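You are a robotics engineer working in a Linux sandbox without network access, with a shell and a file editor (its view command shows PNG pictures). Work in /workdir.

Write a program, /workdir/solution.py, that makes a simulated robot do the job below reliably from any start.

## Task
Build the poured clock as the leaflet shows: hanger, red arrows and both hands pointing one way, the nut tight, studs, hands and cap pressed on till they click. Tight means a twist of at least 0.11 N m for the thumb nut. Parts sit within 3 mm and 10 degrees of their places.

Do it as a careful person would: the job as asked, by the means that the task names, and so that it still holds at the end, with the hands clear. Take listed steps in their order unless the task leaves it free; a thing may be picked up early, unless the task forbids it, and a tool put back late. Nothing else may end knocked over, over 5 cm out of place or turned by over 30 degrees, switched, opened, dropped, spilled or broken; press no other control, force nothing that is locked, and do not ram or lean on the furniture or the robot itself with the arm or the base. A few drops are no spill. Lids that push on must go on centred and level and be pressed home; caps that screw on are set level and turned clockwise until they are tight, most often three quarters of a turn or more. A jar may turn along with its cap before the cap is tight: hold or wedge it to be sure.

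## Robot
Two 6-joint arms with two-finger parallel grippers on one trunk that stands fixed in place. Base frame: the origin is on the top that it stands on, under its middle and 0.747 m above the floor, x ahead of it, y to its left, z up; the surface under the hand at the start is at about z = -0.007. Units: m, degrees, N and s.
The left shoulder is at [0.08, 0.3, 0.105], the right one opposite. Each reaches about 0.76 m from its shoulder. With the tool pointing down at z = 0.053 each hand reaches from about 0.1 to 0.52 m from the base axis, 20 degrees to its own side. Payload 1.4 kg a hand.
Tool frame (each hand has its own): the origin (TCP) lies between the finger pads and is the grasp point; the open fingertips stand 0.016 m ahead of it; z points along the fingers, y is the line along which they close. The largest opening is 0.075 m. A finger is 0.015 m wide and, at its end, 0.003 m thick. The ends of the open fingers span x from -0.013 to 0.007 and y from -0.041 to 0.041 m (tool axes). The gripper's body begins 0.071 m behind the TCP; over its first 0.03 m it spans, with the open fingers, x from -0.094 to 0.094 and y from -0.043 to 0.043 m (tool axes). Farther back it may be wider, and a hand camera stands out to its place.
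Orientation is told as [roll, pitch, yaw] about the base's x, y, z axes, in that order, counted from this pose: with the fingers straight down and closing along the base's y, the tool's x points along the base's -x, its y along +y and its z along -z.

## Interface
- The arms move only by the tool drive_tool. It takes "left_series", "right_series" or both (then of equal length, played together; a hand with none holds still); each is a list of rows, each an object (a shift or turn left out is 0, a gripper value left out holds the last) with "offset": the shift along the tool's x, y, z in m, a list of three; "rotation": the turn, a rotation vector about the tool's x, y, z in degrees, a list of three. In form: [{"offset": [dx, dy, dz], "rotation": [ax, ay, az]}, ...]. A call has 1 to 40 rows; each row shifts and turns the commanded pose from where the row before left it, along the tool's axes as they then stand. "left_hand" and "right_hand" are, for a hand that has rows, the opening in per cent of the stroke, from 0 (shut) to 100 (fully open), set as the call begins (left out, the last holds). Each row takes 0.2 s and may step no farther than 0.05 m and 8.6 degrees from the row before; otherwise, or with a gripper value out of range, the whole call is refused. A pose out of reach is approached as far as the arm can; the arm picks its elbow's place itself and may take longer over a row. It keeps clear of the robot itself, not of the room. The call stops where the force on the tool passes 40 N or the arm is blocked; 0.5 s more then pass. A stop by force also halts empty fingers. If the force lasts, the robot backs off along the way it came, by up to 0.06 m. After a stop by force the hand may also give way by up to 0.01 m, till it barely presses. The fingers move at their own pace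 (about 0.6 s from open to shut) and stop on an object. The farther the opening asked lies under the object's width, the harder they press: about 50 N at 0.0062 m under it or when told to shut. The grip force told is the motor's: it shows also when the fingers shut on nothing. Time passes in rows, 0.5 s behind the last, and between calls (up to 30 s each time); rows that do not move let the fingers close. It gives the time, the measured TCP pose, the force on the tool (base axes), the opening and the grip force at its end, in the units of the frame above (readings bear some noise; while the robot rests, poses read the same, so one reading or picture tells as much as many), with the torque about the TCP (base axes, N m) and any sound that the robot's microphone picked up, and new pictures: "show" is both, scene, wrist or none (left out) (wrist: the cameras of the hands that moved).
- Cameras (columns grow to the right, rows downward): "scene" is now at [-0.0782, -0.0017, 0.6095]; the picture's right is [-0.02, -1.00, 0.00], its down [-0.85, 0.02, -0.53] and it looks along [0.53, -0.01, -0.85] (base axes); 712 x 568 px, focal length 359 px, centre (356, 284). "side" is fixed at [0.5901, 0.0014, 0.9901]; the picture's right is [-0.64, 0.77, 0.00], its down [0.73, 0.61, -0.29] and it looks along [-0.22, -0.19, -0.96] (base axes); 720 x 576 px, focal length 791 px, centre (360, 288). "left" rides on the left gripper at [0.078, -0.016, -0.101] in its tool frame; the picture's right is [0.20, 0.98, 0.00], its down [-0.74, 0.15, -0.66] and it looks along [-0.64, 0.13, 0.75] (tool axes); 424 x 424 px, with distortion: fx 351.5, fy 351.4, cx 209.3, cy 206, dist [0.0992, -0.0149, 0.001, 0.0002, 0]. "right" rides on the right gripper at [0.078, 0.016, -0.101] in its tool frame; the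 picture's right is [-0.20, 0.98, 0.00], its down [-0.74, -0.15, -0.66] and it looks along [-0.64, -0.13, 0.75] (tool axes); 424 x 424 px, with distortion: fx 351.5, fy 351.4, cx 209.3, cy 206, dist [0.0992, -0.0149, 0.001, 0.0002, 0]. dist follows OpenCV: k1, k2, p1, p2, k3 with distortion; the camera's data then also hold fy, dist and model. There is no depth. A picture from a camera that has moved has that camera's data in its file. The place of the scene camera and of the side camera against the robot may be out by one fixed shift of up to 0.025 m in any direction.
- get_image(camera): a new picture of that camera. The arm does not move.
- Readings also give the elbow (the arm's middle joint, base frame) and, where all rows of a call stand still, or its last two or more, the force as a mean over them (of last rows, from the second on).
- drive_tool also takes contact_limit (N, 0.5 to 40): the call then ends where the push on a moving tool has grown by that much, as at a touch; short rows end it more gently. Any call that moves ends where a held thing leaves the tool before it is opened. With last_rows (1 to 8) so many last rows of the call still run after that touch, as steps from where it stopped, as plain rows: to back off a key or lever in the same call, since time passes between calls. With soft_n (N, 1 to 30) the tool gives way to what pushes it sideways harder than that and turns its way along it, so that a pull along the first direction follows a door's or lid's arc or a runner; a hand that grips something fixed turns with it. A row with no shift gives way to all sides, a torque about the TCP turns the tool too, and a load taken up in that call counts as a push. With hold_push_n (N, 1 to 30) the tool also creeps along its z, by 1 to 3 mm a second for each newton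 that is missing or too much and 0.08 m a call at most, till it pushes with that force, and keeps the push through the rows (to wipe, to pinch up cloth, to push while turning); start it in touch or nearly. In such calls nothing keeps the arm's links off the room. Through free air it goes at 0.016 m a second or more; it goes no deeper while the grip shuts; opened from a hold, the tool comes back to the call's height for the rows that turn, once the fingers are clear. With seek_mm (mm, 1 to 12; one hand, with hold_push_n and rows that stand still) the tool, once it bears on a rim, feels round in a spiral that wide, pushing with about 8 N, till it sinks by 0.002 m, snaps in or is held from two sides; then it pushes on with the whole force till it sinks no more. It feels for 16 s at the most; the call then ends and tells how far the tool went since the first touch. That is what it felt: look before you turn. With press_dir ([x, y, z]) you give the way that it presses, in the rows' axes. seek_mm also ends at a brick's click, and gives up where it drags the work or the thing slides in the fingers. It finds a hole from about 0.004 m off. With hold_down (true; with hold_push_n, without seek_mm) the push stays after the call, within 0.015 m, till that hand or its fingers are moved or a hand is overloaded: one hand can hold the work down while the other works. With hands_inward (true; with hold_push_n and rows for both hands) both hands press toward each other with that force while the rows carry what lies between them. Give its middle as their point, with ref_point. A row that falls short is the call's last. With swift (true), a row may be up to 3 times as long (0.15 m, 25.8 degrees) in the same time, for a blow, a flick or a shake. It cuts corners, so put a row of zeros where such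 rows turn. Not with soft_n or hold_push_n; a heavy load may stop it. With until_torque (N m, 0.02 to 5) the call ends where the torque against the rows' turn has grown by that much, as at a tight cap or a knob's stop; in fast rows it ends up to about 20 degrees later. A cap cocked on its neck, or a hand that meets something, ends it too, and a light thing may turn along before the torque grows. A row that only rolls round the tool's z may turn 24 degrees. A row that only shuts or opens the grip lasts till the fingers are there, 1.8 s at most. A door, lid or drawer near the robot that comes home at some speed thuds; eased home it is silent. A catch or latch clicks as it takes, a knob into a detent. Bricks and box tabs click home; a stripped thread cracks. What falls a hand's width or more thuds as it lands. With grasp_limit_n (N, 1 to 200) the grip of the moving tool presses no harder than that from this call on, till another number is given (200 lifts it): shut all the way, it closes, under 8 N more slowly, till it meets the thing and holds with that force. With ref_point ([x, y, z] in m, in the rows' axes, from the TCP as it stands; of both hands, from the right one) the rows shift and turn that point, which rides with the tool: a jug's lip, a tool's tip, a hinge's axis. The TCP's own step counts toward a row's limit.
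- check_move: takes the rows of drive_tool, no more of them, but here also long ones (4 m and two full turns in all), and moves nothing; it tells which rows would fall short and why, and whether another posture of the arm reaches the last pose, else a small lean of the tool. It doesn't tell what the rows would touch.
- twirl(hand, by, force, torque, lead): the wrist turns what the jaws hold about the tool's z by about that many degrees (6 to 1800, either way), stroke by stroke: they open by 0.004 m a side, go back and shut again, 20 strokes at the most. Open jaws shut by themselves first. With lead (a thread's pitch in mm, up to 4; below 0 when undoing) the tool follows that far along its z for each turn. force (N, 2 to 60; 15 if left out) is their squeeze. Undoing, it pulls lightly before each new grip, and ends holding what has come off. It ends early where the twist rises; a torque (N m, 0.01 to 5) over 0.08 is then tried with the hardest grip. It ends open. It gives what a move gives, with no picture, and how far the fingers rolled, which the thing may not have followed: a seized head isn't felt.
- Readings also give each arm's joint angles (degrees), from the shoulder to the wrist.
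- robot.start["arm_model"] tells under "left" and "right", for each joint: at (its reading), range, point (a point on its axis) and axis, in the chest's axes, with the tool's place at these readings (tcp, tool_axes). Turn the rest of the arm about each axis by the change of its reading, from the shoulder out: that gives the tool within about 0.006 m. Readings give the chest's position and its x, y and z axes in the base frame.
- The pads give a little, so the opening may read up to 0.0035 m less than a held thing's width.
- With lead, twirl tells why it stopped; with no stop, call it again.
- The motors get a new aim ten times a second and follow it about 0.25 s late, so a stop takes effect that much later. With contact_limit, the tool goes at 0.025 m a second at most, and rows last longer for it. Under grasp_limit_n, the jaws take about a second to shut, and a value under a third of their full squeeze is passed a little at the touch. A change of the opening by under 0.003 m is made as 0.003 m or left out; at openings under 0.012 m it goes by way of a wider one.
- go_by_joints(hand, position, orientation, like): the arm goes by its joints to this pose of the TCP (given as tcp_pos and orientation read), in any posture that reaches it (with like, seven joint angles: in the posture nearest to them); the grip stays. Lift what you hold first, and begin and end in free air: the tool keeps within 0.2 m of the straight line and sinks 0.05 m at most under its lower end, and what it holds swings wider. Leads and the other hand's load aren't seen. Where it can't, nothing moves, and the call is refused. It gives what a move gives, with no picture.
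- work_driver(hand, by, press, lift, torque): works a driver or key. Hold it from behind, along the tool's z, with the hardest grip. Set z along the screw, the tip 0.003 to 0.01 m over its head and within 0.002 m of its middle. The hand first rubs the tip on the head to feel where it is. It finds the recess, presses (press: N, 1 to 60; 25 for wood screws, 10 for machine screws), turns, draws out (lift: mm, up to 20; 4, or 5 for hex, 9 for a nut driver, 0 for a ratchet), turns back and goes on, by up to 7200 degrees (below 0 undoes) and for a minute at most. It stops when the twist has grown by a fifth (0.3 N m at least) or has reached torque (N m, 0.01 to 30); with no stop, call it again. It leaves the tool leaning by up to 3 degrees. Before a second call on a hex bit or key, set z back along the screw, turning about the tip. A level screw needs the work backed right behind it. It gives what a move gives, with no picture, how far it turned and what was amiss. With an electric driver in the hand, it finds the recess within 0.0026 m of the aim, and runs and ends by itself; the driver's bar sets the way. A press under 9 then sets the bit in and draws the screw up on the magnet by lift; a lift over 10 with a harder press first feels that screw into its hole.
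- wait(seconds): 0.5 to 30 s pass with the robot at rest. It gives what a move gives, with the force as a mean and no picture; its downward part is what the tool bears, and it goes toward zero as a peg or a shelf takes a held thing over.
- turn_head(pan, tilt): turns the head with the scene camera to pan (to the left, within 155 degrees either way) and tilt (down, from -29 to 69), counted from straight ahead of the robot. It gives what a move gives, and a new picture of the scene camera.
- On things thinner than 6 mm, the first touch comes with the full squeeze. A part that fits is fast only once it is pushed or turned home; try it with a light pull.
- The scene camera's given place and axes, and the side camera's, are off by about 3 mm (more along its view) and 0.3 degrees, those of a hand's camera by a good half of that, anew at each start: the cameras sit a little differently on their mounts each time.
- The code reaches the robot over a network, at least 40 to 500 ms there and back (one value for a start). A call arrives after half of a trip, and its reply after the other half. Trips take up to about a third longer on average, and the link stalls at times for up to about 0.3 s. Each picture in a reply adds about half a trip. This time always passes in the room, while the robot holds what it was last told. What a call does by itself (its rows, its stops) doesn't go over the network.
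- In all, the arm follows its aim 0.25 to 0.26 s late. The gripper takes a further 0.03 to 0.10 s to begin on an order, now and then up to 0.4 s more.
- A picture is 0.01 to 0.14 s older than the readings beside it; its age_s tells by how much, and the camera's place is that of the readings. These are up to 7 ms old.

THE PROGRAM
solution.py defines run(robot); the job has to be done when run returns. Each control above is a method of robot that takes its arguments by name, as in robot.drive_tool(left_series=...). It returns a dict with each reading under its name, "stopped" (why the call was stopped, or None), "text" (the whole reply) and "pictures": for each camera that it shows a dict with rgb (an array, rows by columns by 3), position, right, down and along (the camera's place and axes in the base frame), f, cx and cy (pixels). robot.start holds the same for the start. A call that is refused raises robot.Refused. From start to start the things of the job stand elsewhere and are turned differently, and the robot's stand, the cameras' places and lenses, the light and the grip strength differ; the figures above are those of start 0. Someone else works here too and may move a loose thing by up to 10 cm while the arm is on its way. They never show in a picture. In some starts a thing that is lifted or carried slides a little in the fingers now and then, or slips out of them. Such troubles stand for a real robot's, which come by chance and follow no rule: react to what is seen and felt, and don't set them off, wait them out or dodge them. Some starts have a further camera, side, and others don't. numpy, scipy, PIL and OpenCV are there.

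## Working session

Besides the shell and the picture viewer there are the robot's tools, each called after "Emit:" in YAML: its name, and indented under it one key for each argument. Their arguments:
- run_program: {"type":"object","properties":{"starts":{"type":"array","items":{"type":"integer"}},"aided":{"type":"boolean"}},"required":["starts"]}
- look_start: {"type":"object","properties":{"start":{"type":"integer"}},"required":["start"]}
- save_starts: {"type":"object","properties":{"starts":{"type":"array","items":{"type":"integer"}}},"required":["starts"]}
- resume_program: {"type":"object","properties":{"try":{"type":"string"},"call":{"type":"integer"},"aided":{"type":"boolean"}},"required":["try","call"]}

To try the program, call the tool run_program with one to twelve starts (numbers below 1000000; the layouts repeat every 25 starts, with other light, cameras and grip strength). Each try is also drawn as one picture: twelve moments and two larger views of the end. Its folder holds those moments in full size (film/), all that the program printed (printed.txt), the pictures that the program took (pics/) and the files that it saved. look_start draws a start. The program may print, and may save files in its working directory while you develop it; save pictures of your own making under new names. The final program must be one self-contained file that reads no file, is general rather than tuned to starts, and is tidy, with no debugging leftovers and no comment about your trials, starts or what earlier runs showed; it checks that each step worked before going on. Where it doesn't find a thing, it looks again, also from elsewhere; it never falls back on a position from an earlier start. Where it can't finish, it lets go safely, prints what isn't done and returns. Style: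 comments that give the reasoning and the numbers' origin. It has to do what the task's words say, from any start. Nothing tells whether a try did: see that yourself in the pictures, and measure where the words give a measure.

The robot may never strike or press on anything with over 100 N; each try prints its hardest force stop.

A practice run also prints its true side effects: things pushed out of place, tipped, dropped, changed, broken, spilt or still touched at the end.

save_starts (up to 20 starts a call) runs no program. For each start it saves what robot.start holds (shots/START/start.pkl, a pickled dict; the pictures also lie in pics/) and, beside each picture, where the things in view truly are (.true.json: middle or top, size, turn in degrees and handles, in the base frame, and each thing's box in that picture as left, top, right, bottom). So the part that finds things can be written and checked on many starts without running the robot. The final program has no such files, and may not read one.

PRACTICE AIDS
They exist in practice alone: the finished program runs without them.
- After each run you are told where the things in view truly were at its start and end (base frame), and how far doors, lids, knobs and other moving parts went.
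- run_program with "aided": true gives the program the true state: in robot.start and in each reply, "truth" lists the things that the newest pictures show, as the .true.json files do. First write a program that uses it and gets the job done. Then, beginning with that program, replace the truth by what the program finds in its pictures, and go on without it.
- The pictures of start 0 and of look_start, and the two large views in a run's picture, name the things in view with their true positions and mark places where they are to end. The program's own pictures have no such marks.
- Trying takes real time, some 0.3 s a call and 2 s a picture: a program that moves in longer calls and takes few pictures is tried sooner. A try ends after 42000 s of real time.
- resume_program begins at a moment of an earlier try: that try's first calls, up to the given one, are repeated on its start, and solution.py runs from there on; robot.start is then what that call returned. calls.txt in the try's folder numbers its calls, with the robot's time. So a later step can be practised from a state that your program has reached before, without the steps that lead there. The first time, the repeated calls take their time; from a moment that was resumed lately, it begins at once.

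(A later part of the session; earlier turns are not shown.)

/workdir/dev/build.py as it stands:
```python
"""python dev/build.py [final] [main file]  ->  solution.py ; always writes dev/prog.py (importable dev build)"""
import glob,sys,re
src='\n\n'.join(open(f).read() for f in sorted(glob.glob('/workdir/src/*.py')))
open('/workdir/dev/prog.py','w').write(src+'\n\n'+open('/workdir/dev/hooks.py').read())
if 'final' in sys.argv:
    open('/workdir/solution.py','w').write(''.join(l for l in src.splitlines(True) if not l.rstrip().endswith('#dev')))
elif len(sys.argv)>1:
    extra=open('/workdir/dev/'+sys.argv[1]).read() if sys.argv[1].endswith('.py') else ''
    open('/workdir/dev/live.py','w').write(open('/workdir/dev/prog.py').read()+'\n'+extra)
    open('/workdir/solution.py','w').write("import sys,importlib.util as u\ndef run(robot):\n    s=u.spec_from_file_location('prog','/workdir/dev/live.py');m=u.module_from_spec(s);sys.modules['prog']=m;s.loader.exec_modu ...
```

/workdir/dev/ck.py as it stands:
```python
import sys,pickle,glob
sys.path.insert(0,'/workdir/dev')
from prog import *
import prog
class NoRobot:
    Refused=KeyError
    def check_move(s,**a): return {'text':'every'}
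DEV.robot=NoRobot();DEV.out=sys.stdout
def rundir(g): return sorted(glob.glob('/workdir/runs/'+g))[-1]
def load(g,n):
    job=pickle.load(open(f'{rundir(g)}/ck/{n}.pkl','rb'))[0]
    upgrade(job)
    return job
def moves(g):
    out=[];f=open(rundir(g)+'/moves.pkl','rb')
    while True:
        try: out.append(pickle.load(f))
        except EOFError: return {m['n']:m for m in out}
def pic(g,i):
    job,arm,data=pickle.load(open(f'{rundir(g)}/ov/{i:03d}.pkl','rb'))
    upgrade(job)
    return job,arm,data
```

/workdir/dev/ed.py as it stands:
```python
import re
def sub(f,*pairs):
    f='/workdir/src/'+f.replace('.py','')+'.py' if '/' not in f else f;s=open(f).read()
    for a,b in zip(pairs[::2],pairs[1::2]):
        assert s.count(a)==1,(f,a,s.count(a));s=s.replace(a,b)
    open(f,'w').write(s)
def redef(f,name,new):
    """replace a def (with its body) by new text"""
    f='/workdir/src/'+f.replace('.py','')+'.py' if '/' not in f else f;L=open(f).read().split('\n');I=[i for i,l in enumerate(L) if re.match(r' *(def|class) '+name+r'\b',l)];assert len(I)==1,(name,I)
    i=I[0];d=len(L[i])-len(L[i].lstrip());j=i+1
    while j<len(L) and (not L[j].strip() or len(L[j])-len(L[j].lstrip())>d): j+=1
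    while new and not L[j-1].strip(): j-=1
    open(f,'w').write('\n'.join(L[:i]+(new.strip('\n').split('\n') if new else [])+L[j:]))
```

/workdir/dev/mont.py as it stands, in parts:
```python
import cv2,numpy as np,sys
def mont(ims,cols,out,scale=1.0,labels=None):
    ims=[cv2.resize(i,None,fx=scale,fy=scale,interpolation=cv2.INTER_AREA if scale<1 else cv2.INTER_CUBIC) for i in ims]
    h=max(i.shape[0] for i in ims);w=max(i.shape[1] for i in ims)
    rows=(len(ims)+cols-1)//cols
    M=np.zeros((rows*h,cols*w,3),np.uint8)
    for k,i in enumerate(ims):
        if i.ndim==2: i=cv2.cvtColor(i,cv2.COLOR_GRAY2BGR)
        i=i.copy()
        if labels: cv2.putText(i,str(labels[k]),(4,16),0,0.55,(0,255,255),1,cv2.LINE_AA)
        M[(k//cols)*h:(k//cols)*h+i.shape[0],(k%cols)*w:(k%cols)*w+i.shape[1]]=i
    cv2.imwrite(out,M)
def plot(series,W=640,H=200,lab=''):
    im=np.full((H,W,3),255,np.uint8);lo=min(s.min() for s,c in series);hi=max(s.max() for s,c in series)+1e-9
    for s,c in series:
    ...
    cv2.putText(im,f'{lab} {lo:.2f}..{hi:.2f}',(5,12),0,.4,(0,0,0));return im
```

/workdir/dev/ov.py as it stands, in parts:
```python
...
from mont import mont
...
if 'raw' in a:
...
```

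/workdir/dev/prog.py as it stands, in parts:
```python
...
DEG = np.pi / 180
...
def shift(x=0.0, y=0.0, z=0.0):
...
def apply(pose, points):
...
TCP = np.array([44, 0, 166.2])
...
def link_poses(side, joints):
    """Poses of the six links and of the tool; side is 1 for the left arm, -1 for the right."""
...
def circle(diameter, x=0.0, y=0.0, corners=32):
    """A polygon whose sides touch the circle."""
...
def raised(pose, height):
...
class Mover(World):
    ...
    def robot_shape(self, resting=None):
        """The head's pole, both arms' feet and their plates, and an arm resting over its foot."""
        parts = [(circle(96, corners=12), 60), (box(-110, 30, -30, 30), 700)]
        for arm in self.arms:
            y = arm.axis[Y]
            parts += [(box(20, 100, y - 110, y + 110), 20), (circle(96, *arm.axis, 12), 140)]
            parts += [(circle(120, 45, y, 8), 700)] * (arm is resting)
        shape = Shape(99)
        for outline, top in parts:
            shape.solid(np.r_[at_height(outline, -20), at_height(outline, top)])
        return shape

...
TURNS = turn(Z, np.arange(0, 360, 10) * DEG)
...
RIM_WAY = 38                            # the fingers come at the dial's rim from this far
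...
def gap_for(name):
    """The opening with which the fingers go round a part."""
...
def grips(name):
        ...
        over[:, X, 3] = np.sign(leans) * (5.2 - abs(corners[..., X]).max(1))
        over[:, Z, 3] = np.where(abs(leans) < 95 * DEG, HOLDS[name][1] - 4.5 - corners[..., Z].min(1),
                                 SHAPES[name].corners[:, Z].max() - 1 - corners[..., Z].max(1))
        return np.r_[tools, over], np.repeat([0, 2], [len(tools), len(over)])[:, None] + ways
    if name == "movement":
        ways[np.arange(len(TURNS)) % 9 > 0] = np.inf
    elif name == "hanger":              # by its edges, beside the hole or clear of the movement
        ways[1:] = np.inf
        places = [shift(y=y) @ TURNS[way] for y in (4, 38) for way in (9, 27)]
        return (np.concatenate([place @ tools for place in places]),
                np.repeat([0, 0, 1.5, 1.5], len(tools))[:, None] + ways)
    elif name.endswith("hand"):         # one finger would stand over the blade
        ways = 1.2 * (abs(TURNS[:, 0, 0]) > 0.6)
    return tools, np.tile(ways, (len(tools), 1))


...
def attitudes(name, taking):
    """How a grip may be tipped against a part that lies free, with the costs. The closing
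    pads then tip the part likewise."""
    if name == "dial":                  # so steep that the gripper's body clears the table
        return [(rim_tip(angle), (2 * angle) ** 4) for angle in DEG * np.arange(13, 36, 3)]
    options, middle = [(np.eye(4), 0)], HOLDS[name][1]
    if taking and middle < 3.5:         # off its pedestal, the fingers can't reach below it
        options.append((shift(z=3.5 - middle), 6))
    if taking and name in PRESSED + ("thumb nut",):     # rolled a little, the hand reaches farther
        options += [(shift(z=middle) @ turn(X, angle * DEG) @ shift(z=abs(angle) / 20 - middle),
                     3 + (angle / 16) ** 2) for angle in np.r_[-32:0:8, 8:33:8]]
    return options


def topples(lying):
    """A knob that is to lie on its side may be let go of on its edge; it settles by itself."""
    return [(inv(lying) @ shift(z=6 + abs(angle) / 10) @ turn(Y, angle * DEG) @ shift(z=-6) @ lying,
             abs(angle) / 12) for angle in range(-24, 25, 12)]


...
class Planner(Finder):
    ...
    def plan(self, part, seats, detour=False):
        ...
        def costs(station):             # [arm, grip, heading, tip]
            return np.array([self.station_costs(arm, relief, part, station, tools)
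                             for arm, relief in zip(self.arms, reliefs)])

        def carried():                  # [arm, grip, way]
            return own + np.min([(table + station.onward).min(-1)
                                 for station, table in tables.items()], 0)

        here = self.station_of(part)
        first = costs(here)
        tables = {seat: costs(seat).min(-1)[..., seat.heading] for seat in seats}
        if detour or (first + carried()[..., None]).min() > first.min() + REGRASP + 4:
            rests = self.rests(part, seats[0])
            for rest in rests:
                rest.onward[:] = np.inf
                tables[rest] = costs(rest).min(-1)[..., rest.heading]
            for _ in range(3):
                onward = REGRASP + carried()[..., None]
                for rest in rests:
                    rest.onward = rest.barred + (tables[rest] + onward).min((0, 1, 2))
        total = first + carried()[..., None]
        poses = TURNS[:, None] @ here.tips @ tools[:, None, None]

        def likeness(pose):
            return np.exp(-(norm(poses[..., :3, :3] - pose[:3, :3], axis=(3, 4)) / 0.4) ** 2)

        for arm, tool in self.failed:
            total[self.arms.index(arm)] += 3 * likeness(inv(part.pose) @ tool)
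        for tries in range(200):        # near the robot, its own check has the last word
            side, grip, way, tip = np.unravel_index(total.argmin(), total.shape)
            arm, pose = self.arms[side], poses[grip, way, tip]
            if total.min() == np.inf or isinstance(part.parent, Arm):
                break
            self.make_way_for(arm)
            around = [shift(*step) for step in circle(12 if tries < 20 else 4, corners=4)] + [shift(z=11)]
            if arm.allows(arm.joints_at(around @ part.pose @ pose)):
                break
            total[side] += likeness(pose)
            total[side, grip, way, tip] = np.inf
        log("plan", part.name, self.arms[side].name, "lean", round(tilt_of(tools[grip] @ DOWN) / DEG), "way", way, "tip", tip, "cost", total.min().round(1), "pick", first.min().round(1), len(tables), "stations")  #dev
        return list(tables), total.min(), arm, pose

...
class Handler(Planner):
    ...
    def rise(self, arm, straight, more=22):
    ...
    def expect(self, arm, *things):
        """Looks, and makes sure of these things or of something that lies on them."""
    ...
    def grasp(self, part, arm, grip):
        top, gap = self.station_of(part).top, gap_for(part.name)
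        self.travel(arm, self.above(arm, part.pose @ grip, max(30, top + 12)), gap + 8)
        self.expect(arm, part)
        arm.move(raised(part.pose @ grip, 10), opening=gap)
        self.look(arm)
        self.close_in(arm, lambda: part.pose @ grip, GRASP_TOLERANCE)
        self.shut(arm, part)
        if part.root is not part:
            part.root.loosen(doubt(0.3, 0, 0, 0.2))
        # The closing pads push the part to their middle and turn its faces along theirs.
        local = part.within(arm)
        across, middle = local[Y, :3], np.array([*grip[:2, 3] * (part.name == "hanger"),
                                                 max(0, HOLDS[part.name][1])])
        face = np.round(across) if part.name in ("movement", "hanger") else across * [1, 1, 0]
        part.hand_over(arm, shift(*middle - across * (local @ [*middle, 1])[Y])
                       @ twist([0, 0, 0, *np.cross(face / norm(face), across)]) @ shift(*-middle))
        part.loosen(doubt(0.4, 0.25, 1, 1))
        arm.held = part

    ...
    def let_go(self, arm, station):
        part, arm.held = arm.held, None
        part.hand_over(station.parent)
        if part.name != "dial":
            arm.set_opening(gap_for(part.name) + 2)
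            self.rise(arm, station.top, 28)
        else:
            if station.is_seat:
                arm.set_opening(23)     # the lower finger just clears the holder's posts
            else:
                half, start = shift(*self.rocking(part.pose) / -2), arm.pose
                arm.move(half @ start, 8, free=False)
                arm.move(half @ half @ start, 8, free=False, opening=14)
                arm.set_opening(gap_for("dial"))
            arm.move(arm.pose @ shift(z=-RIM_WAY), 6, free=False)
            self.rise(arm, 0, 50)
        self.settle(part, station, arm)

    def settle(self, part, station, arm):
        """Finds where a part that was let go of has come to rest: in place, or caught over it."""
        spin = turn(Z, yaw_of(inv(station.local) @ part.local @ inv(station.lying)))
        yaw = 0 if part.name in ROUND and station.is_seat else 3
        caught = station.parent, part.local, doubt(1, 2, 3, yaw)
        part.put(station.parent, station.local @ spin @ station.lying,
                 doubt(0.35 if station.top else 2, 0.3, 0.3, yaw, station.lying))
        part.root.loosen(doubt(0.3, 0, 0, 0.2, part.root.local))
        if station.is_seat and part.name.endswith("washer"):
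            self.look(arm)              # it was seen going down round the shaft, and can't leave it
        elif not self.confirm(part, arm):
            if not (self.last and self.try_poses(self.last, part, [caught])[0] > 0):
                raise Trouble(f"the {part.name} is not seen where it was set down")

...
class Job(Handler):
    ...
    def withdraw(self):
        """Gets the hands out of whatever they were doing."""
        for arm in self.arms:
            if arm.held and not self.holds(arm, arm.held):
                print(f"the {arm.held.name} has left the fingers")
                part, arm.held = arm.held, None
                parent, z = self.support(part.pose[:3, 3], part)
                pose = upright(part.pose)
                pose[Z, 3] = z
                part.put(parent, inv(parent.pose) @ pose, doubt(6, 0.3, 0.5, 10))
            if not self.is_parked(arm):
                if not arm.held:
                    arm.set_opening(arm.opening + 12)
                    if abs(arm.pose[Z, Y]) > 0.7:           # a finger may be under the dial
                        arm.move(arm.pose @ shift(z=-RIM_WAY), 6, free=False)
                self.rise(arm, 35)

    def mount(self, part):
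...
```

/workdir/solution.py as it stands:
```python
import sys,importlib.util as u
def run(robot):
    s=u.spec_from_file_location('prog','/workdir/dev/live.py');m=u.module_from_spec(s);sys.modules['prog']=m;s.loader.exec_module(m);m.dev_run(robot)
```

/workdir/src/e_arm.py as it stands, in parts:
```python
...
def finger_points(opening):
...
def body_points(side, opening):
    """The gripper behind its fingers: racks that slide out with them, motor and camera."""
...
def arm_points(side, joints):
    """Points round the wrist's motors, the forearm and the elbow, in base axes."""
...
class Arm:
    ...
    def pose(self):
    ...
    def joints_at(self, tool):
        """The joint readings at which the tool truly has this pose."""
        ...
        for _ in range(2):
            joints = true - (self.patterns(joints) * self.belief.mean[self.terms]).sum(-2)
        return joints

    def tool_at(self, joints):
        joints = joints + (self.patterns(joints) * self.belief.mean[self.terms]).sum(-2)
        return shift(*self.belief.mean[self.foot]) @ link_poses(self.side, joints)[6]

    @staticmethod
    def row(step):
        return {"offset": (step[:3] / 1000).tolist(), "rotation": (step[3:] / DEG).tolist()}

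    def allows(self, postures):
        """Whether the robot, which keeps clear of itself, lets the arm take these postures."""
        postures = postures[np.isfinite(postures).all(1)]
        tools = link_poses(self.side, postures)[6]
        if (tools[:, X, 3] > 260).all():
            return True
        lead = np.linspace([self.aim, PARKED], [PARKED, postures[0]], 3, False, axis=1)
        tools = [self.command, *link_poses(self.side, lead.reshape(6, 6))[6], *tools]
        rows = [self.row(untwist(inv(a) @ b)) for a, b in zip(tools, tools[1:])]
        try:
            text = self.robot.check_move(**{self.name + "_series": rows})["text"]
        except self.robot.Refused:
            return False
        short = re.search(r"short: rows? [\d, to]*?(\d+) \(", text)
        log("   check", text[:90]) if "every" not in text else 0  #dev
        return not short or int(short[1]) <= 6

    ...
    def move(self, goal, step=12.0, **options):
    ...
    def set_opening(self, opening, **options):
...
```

View /workdir/v/a.png

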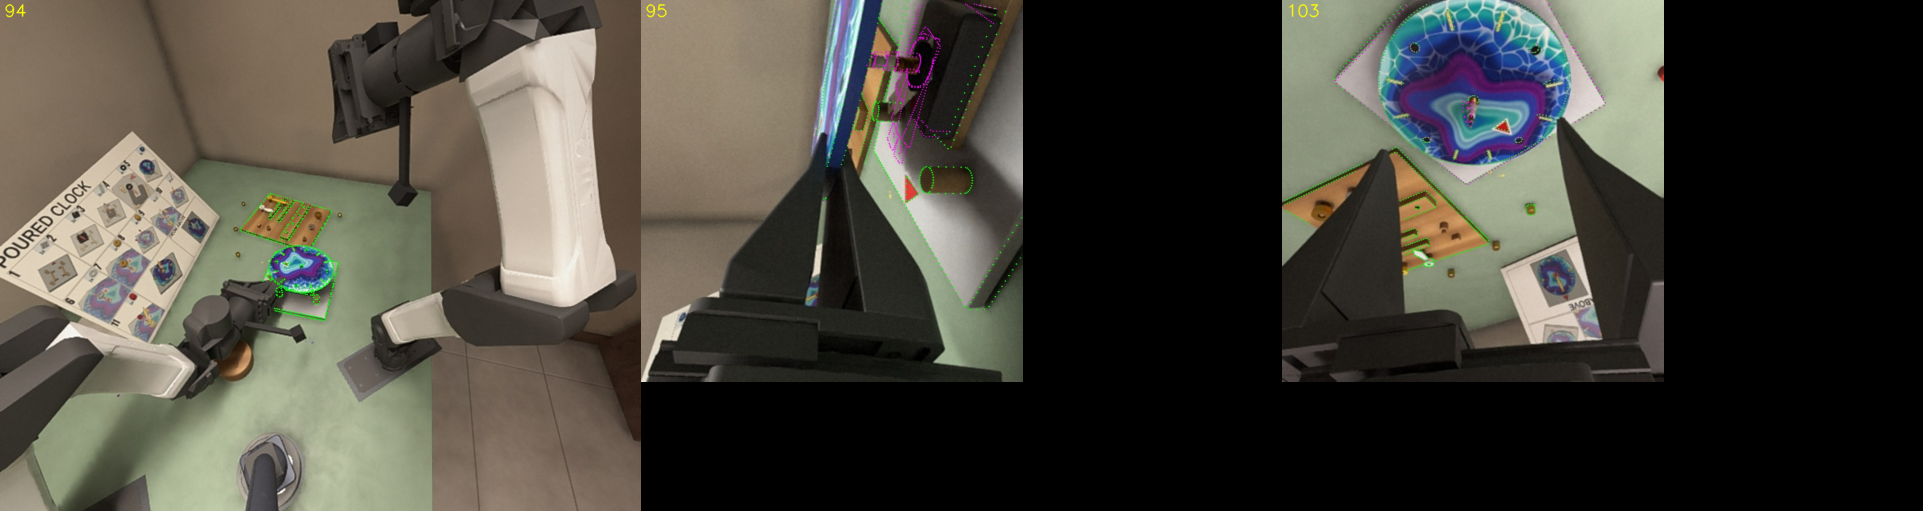

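```bash
cd /workdir/dev; ./E <<'X'
from ed import *
sub('j_handling',"""                arm.set_opening(23)     # the lower finger just clears the holder's posts
""","""                arm.set_opening(29)     # the lower finger just clears the holder's posts
""","""            arm.move(arm.pose @ shift(z=-RIM_WAY), 6, free=False)
            self.rise(arm, 0, 50)
""","""            self.back_out(arm)
            self.rise(arm, 0, 50)
""","""    def settle(self""","""    @staticmethod
    def back_out(arm):
        \"\"\"Draws the lower finger from under the dial; if it rose, it would lever the clock up.\"\"\"
        arm.move(shift(*-RIM_WAY * arm.pose[:2, Z] / norm(arm.pose[:2, Z]), -1) @ arm.pose, 6, free=False)

    def settle(self""")
sub('k_job',"arm.move(arm.pose @ shift(z=-RIM_WAY), 6, free=False)","self.back_out(arm)")
X
./G 047_start4 "put hour" "no hand" cmtp min,boa | cut -c1-170
```

```text
== put hour hand call 608 real 1156s
plan minute hand right lean 52 way 19 tip 6 cost 9.3 pick 6.6 1 stations
c609 r 17r at [734.8 -402 61.6] lag [1.4 -2.1 -3.2] F [-8 1 -1] op 33.4 
p233:minu(129 .88 m1.4) boar(60 .80 m1.6) boar(60 .78 m0.9)
c611 r 3r at [733.2 -402.3 33.5] lag [2.5 0.2 6.6] F [1 -0 -1] op 25.5 
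p234:minu(124 .81 m1.7) minu(125 .82 m1.6) boar(109 .85 m1.9)
c613 r 2r at [736.9 -402.1 35.8] lag [-0.9 1.3 -9] F [-3 0 2] op 25.5
p235:minu(127 .81 m0.8) minu(126 .79 m0.5) boar(99 .90 m0.9) miss [-1.2 0.8 -7.2]
c615 r 2r at [736.8 -399.9 30.6] lag [-1.4 0.5 -7.2] F [-2 -0 1] op 25.5
p236:minu(121 .81 m0.9) minu(122 .80 m0.9) boar(105 .85 m0.7) miss [-1.3 -0.1 -2.4]
c617 r 2r at [737.5 -401.3 30.5] lag [-1.6 0.8 -1.1] F [2 0 0] op 25.5
p237:minu(122 .85 m0.6) minu(120 .83 m0.3) boar(104 .90 m0.7) miss [-2.0 -0.2 -1.9]
c619 r 2r at [737.1 -400.6 30.7] lag [-3 0.5 -2.7] F [0 -0 -1] op 25.5
p238:minu(121 .87 m0.4) minu(121 .85 m0.5) boar(102 .81 m1) boar(104 .83 m0.6) miss [-1.6 -0.4 -1.9]
c621 r 2r at [736.9 -401 30.5] lag [-3.3 0.6 -3.2] F [2 -0 0] op 25.5
p239:minu(121 .83 m0.4) minu(121 .84 m0.4) boar(103 .82 m1) boar(104 .82 m0.7) miss [-1.4 -0.3 -1.9]
c623 r 2r at [735.1 -400.7 30.6] lag [-2 0.3 -4.7] F [-5 1 0] op 25.5
p240:minu(121 .85 m0.9) minu(121 .79 m0.8) boar!(105 .55 m2.7) boar(106 .70 m0.9) miss [0.0 -1.1 -2.4]
c625 r 2r at [735.5 -400.6 30.4] lag [-2.4 0.1 -9.5] F [-1 1 1] op 25.5
p241:minu(120 .81 m0.9) minu(120 .77 m0.8) boar!(104 .49 m2.5) boar(106 .61 m0.8) miss [-0.2 -1.1 -2.1]
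c627 r 3r at [733.9 -400.4 28] lag [0.4 -0.8 -2.7] F [0 0 1] op 0 {'grasp_limit_n': 200, 'right_hand': 0}
TROUBLE the fingers did not close on the minute hand
== trouble call 627 real 1176s
c628 r 3r at [735.3 -400.4 29.6] lag [-1.1 -0.8 -4.4] F [1 -0 0] op 12.2 
c629 r 11r at [729.8 -395.9 89.5] lag [-2 -2.1 1] F [0 -0 0] op 12.2
c630 r 11r at [471.1 -200.5 136.1] lag [-0.9 1.9 0.8] F [-3 -1 -1] op 74.9 
p242:boar(83 .95 m0.7) minu!(26 .19 m0.1)
c632 r 4r at [442 -204.6 112.2] lag [-1.3 0.1 -1] F [3 0 1] op 74.9 
p243:boar(90 .89 m0.7) minu!(46 .09 m0.2) minu!(46 .37 m1.6)
c634 r 4r at [498.1 -199.2 107.9] lag [1.2 -0.7 -2.8] F [-5 -1 -2] op 74.9 
p244:boar(41 .98 m0.8) minu!(24 .38 m0.6)
c636 r 3r at [473.8 -198.1 135.3] lag [-2.3 0.2 1.7] F [2 1 1] op 74.9 
p245:boar(75 .89 m5) minu!(24 .04 m0.1)
holder [547 -199 13] yaw -141 tilt 0 | est [548.8 -194 11.1] yaw -140.9 tilt 0.1
c638 r 8r at [552.2 -403.3 119.9] lag [2.3 -2 -0.3] F [-4 -0 -2] op 74.9 
p246:boar(484 .93 m1.1) minu!(79 .25 m0.4) minu!(84 .30 m3.3)
c640 r 6r at [690.1 -402.9 58.9] lag [-0.8 -0.3 -4.5] F [-0 1 1] op 74.9 
p247:boar(137 .77 m1.4) boar(136 .87 m1.2) minu!(127 .21 m3) minu!(126 .30 m1.8)
c642 r 2r at [689.9 -404.2 59.5] lag [-0.8 -0.3 -4.6] F [-0 0 0] op 74.9 
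p248:boar(137 .78 m0.6) boar(137 .81 m0.6) minu!(125 .24 m3.2) minu!(127 .31 m2.2)
c644 r 5r at [642.9 -405 81.9] lag [-3.8 -1.4 1.8] F [7 -2 1] op 74.9 
p249:boar(294 .91 m1)
c646 r 3r at [653.6 -366 63.7] lag [0.4 -0.9 -6.9] F [0 -0 0] op 74.9 
p250:boar(194 .87 m0.9) minu!(112 .37 m0.8) minu!(118 .36 m1) minu!(95 .62 m1.4) minu(88 .86 m0.3) minu!(67 .44 m1.6) minu!(101 .34 m0.5) minu!(121 .35 m1.1) minu!(114 .3
c648 r 2r at [681.7 -372.1 54.5] lag [-3.1 -4.2 -8.4] F [-1 -0 1] op 74.9 
p251:boar(181 .58 m1.9) boar(184 .74 m2.5)* minu!(128 .37 m1.4) minu!(127 .39 m0.7) minu!(116 .51 m1.4) minu(106 .84 m0.3) minu!(85 .53 m1.4) minu!(115 .29 m1.5) minu!(13
minute hand [704 -383 8] yaw 90 tilt 0 | est [706.4 -379.1 5.6] yaw 90.6 tilt 0
plan minute hand left lean 40 way 0 tip 0 cost inf pick inf 1 stations
TROUBLE no hand can take the minute hand
```

```bash
cd /workdir/dev; ./E ov.py 047_start4 "[234,241,246]" 3 .55 40,0,384,300
```

```text
(no output)
```

View /workdir/v/a.png

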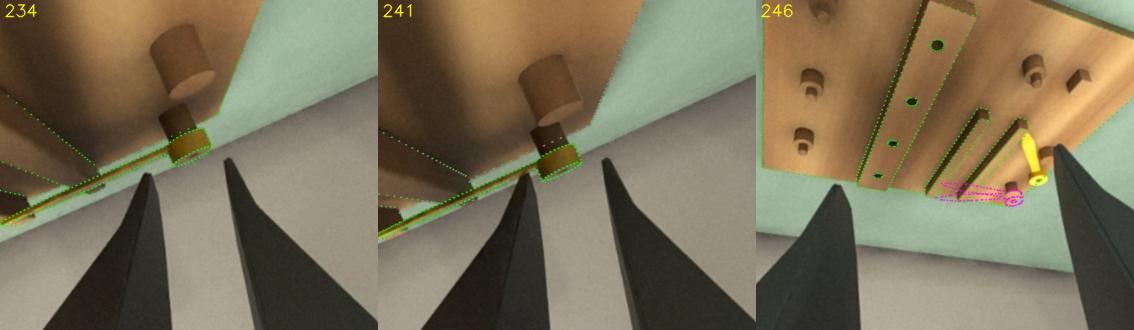

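```bash
cd /workdir/dev; ./G 047_start10 "put movement" "zzz" mtp han,mov,hol | cut -c1-170; ./G 047_start11 "put rubber" "trouble" ct | cut -c1-190
```

```text
== put movement call 84 real 96s
plan hanger right lean 20 way 0 tip 0 cost 6.2 pick 0 2 stations
p33:hang(133 .84 m1.4) hang(131 .85 m1.3)
p34:hang(130 .88 m1.2) hang(130 .88 m0.8)
p35:hang(122 .83 m0.6) hang(123 .84 m0.4) miss [-0.3 -0.0 0.6]
p36:hang(88 .75 m0.7) hang(88 .77 m0.7)
in hand [0.18 -0.12 0.39 0.19 -0.51 -0.18]
hanger [426 -151 49] yaw -93 tilt 0 | est [419.7 -152.6 50.3] yaw -92.6 tilt 0.3
== held hanger call 94 real 108s
p37:hold(203 .97 m1.7) move(166 .95 m1.3) hang(85 .61 m0.9) hang(89 .75 m0.9)*
p38:hold(215 .95 m1.7) move(172 .91 m1) hang(89 .75 m0.9) hang(94 .73 m0.7) miss [2.6 -1.2 3.8]
p39:hold(214 .97 m1) move(161 .92 m0.6) hang(88 .75 m0.3) hang(83 .67 m0.3) miss [-0.2 0.7 1.0]
p40:hold(227 .96 m1.2) move(176 .85 m0.9) hang(88 .85 m0.5) [0.2 -1.0 33.1]
p41:hold(224 .95 m0.6) move(166 .84 m0.6) hang(89 .75 m0.5) hang(89 .83 m0.5) [1.0 -0.1 24.4]
p42:hold(238 .95 m0.9) move(165 .76 m0.3) move(166 .79 m0.4) hang(88 .78 m0.5) hang(88 .85 m0.6) [0.6 -0.4 20.5] ~
p43:hold(242 .94 m1.4) move(167 .75 m2.3) move(160 .78 m0.6) hang(89 .79 m0.4) hang(89 .85 m0.5) [0.1 -0.0 20.5] ~
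p44:hold(236 .92 m2.5) move!(169 .20 m1.1) move(172 .71 m2.9) hang(87 .84 m0.6) hang(87 .89 m0.5) [1.9 -1.4 20.3]
p45:hold(244 .95 m1.3) move!(162 .21 m1.2) move(169 .76 m3.1)* hang(86 .85 m0.4) [0.9 -0.1 16.3]
p46:hold(245 .95 m1.3) move(164 .77 m1.4) move(162 .74 m0.8) hang(74 .69 m0.5) hang(77 .83 m0.6)* [0.7 -0.4 5.2]
p47:hold(239 .92 m1.2) move(162 .77 m1.3) move(165 .72 m0.7) hang(74 .85 m0.3) [0.6 -0.3 4.5]
p48:hold(199 .97 m1.4) hang(123 .86 m1.9) hang(120 .89 m1.4) move(117 .88 m1.3)
hanger [418 69 28] yaw -48 tilt 0 | est [412.5 68.1 29.2] yaw -48.2 tilt 0.5
== put hanger call 119 real 146s
plan hanger left lean 0 way 0 tip 1 cost 7.8 pick 0.2 1 stations
p49:hold(322 .97 m1.7) move(175 .79 m0.7) move(175 .79 m0.6) hang!(104 .66 m1.1) hang!(109 .64 m1.8)
TROUBLE the hanger is not seen where it should be
== trouble call 122 real 152s
p50:hold(428 .89 m1.3) move(129 .94 m0.8) hang(101 .92 m1.6) hang(102 .86 m1.1)
p51:hold(425 .89 m0.4) move(129 .95 m0.5) hang(103 .92 m0.9) hang(107 .89 m0.7)
p52:hold(297 .97 m1.2) move(172 .77 m1.1) move(170 .84 m1) hang(139 .87 m1.6) hang(137 .82 m1.1)
plan hanger left lean 0 way 0 tip 1 cost 8.9 pick 0.1 1 stations
p53:hold(301 .98 m1.2) hang(136 .75 m1.1) hang(135 .76 m0.7) move(134 .88 m0.6)
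p54:hold(256 .97 m0.6) hang(139 .78 m1.3) hang(142 .84 m0.7) move(144 .85 m0.7)
p55:hold(246 .94 m0.7) hang(143 .81 m0.8) hang(142 .83 m0.7) move(138 .82 m0.8) move(133 .80 m0.6) miss [0.6 -1.0 -0.2]
TROUBLE the fingers did not close on the hanger
== trouble call 137 real 166s
p56:hold(430 .94 m0.5) move(132 .91 m0.6) hang(100 .88 m1.1) hang(105 .90 m0.8)
p57:hold(439 .90 m0.6) move(132 .89 m0.4) hang(103 .88 m0.8) hang(107 .92 m0.8)
p58:hold(279 .97 m1) move(173 .84 m1.6) hang(142 .77 m1.3) hang(143 .80 m0.6)
plan hanger left lean 0 way 0 tip 1 cost 10.9 pick 0.2 1 stations
p59:hold(315 .94 m1.2) move(173 .82 m1.1) hang!(113 .57 m1.6) hang!(111 .68 m1.2)
TROUBLE the hanger is not seen where it should be
== trouble call 147 real 176s
end 150 calls 59 pictures real 180s
== put rubber washer call 158 real 196s
c159 l 11r at [281 296.1 410.8] lag [-1.6 -0.2 0.6] F [-0 -2 -4] op 37.1
plan dial right lean 90 way 18 tip 0 cost 16.5 pick 1.8 2 stations
c160 r 28r at [272.5 307.5 69.2] lag [-1.6 -3.6 -27.1] F [0 -1 1] op 31.7  {'right hand out of reach, approached as far as the arm can': 'row 27 (row 27: the arm would meet the other arm; sh
TROUBLE the right arm stopped: right hand out of reach, approached as far as the arm can
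== trouble call 160 real 201s
```

```bash
cd /workdir/dev; ./G 047_start11 "trouble" "zzz" t | cut -c1-250; grep "out of reach" ../runs/047_start11/log.txt | grep "^  c" | cut -c1-330
```

```text
== trouble call 160 real 201s
TROUBLE the right arm stopped: right hand out of reach, approached as far as the arm can
== trouble call 162 real 202s
TROUBLE the right arm stopped: right hand out of reach, approached as far as the arm can
== trouble call 164 real 203s
end 167 calls 63 pictures real 206s
  c160 r 28r at [272.5 307.5  69.2] lag [ -1.6  -3.6 -27.1] F [ 0. -1.  1.] op 31.7 {'right_hand': 42.666666666666664}  {'right hand out of reach, approached as far as the arm can': 'row 27 (row 27: the arm would meet the other arm; short by 0.013 m and 1.0 degrees)'}
  c162 r 8r at [271.8 307.1  67.8] lag [-34.4 -18.    9.4] F [ 1. -0.  1.] op 43.9   {'right hand out of reach, approached as far as the arm can': 'row 1 (row 1: the arm would meet the other arm; short by 0.008 m and 0.0 degrees)'}
  c164 r 8r at [272.2 307.   67.8] lag [-34.4 -18.1   9.3] F [0. 2. 1.] op 55.8   {'right hand out of reach, approached as far as the arm can': 'row 1 (row 1: the arm would meet the other arm; short by 0.007 m and 0.0 degrees)'}
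  c166 r 8r at [272.3 307.   67.8] lag [-34.4 -18.    9.4] F [1. 4. 1.] op 67.7   {'right hand out of reach, approached as far as the arm can': 'row 1 (row 1: the arm would meet the other arm; short by 0.008 m and 0.0 degrees)'}
```

```bash
cd /workdir/dev; python build.py; ./E <<'X'
from ck import *
job=load('047_start11',160);a=job.arms[1];L=link_poses(-1,a.joints);print(a.joints/DEG,job.arms[0].joints/DEG)
print([l[:3,3].round() for l in L]);print([l[:3,3].round() for l in link_poses(1,job.arms[0].joints)])
for n,p in(('body',apply(L[6],body_points(-1,32))),('arm',arm_points(-1,a.joints))):
    d=norm(p[:,:2]-[60,300],axis=1);i=d.argmin();print(n,d[i],p[i]);print(p[p[:,2].argmax()])
X
```

```text
[ 80.33  50.33  89.43 -29.83  50.09 111.49] [ -0.11 -20.05  61.78  86.07  -0.33   0.06]
[array([  60., -300.,  105.]), array([  63., -280.,  105.]), array([ 98., -80., 274.]), array([132., 121., 125.]), array([143., 190., 100.]), array([143., 190., 100.]), array([266., 306.,  68.])]
[array([ 60., 300., 105.]), array([ 80., 300., 105.]), array([-11., 300., 353.]), array([108., 300., 576.]), array([166., 300., 530.]), array([166., 300., 530.]), array([271., 301., 394.])]
body 67.34915410150869 [120.6  329.39 105.42]
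[120.42 188.12 137.69]
arm 67.68923964194852 [114.97 260.51 188.15]
[136.9  -27.4  336.05]
```

```bash
cd /workdir/dev; ./E <<'X'
from ed import *
sub('g_motion',"parts += [(circle(120, 45, y, 8), 700)] * (arm is resting)","parts += [(circle(130, 45, y, 8), 700), (circle(170, 66, y, 12), 200)] * (arm is resting)")
sub('e_arm',"""        if (tools[:, X, 3] > 260).all():
            return True
""","""        if (apply(tools, np.array([[0, 0, 0], -TCP]))[..., X] > 260).all():
            return True
""")
sub('k_job',"""                if not arm.held:
                    arm.set_opening(arm.opening + 12)
                    if abs(arm.pose[Z, Y]) > 0.7:           # a finger may be under the dial
                        self.back_out(arm)
                self.rise(arm, 35)
""","""                with contextlib.suppress(Stopped):
                    if not arm.held:
                        arm.set_opening(arm.opening + 12)
                        if abs(arm.pose[Z, Y]) > 0.7 and norm(self.kit["dial"].middle - arm.pose[:3, 3]) < 100:
                            self.back_out(arm)
                    self.rise(arm, 35)
""")
sub('i_planning',"""            if arm.allows(arm.joints_at(around @ part.pose @ pose)):
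""","""            before = shift(z=-RIM_WAY * (part.name == "dial"))
            if arm.allows(arm.joints_at(np.r_[[part.pose @ pose @ before], around @ part.pose @ pose])):
""","for y in (4, 38) for way","for y in (4, 41) for way",
"options.append((shift(z=3.5 - middle), 6))","options.append((shift(z=3.5 - middle), 14 if middle < -0.5 else 6))",
"""        poses = TURNS[:, None] @ here.tips @ tools[:, None, None]
""","",
"""        first = costs(here)
""","""        poses = TURNS[:, None] @ here.tips @ tools[:, None, None]
        first = costs(here) + np.where(on_blade(part, poses), np.inf, 0)
""",
"""def topples(""","""def on_blade(part, tools):
    \"\"\"Whether an open finger would stand on the blade of a clock hand.\"\"\"
    if not part.name.endswith("hand"):
        return False
    x, y, z = np.moveaxis(apply(tools, finger_points(gap_for(part.name))[:24]), -1, 0)
    return ((abs(x) < 6) & (y > 6) & (z < 1.2)).any(-1)


def topples(""")
sub('j_handling',"""        self.expect(arm, part)
        arm.move(raised(part.pose @ grip, 10)""","""        self.expect(arm, part.parent if top > 7 else part)      # on the shaft, it stays put
        arm.move(raised(part.pose @ grip, 10)""")
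X
python build.py run;  (./E t_plan.py "[0,3,4,9,10,11]" > /tmp/p1 & ./E t_plan.py "[12,17,20,21,23,1]" > /tmp/p2; wait; cat /tmp/p1 /tmp/p2)
```

```text
   0 0r     1r     0r     6l     1r     0r     1r     0r     0r     0r     7rl    7rl    1r      5s
   3 0r     1r     0r     5l     1r     0r     1r     0r     2r     0r     3r     6r     -       4s
   4 1r     3r     1r     4r     1r     1r     4r     0r     3r     1r     3r     12r    1r      4s
   9 0l     8ll    1l     4r     2l     7l     X74    X77    1l     X73    3l     4l     3r      4s
  10 2l     7rl    0r     4r     1r     0r     0l     0r     0l     -      1r     1r     -       4s
  11 1l     2r     0l     25llllr1l     1l     1r     1l     0l     0l     2l     4r     0l      6s
  12 0l     8rl    0r     8l     1r     0r     12r    0r     1r     0l     0r     0r     1l      5s
  17 6rl    X63    4l     4r     X71    X76    X78    1l     4l     -      17ll   X74    -       3s
  20 4r     2r     0r     4l     1r     1r     2r     0r     12r    3r     8rr    14rr   1r      5s
  21 0l     6rl    0l     6r     1r     0r     0r     0r     1r     0l     1r     1r     0l      5s
  23 0r     5rl    0r     14rrrr 1r     0r     0r     0r     -      -      0r     0r     1r      5s
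   1 0l     1l     0l     39rrr  1r     1r     9r     1l     0l     1r     1l     2l     0l      6s
```

```bash
cd /workdir/dev; ./E <<'X'
from ed import *
sub('g_motion',"[(circle(130, 45, y, 8), 700), (circle(170, 66, y, 12), 200)]","[(circle(120, 45, y, 8), 700), (circle(136, *arm.axis, 16), 200)]")
X
python build.py run;  ./E t_plan.py "[1,11]"
```

```text
   1 0l     1l     0l     24rrr  1l     1r     9r     1l     0l     1r     1l     2l     0l      5s
  11 1l     2r     0l     24llllr1l     1l     1r     1l     0l     0l     2l     4r     0l      6s
```

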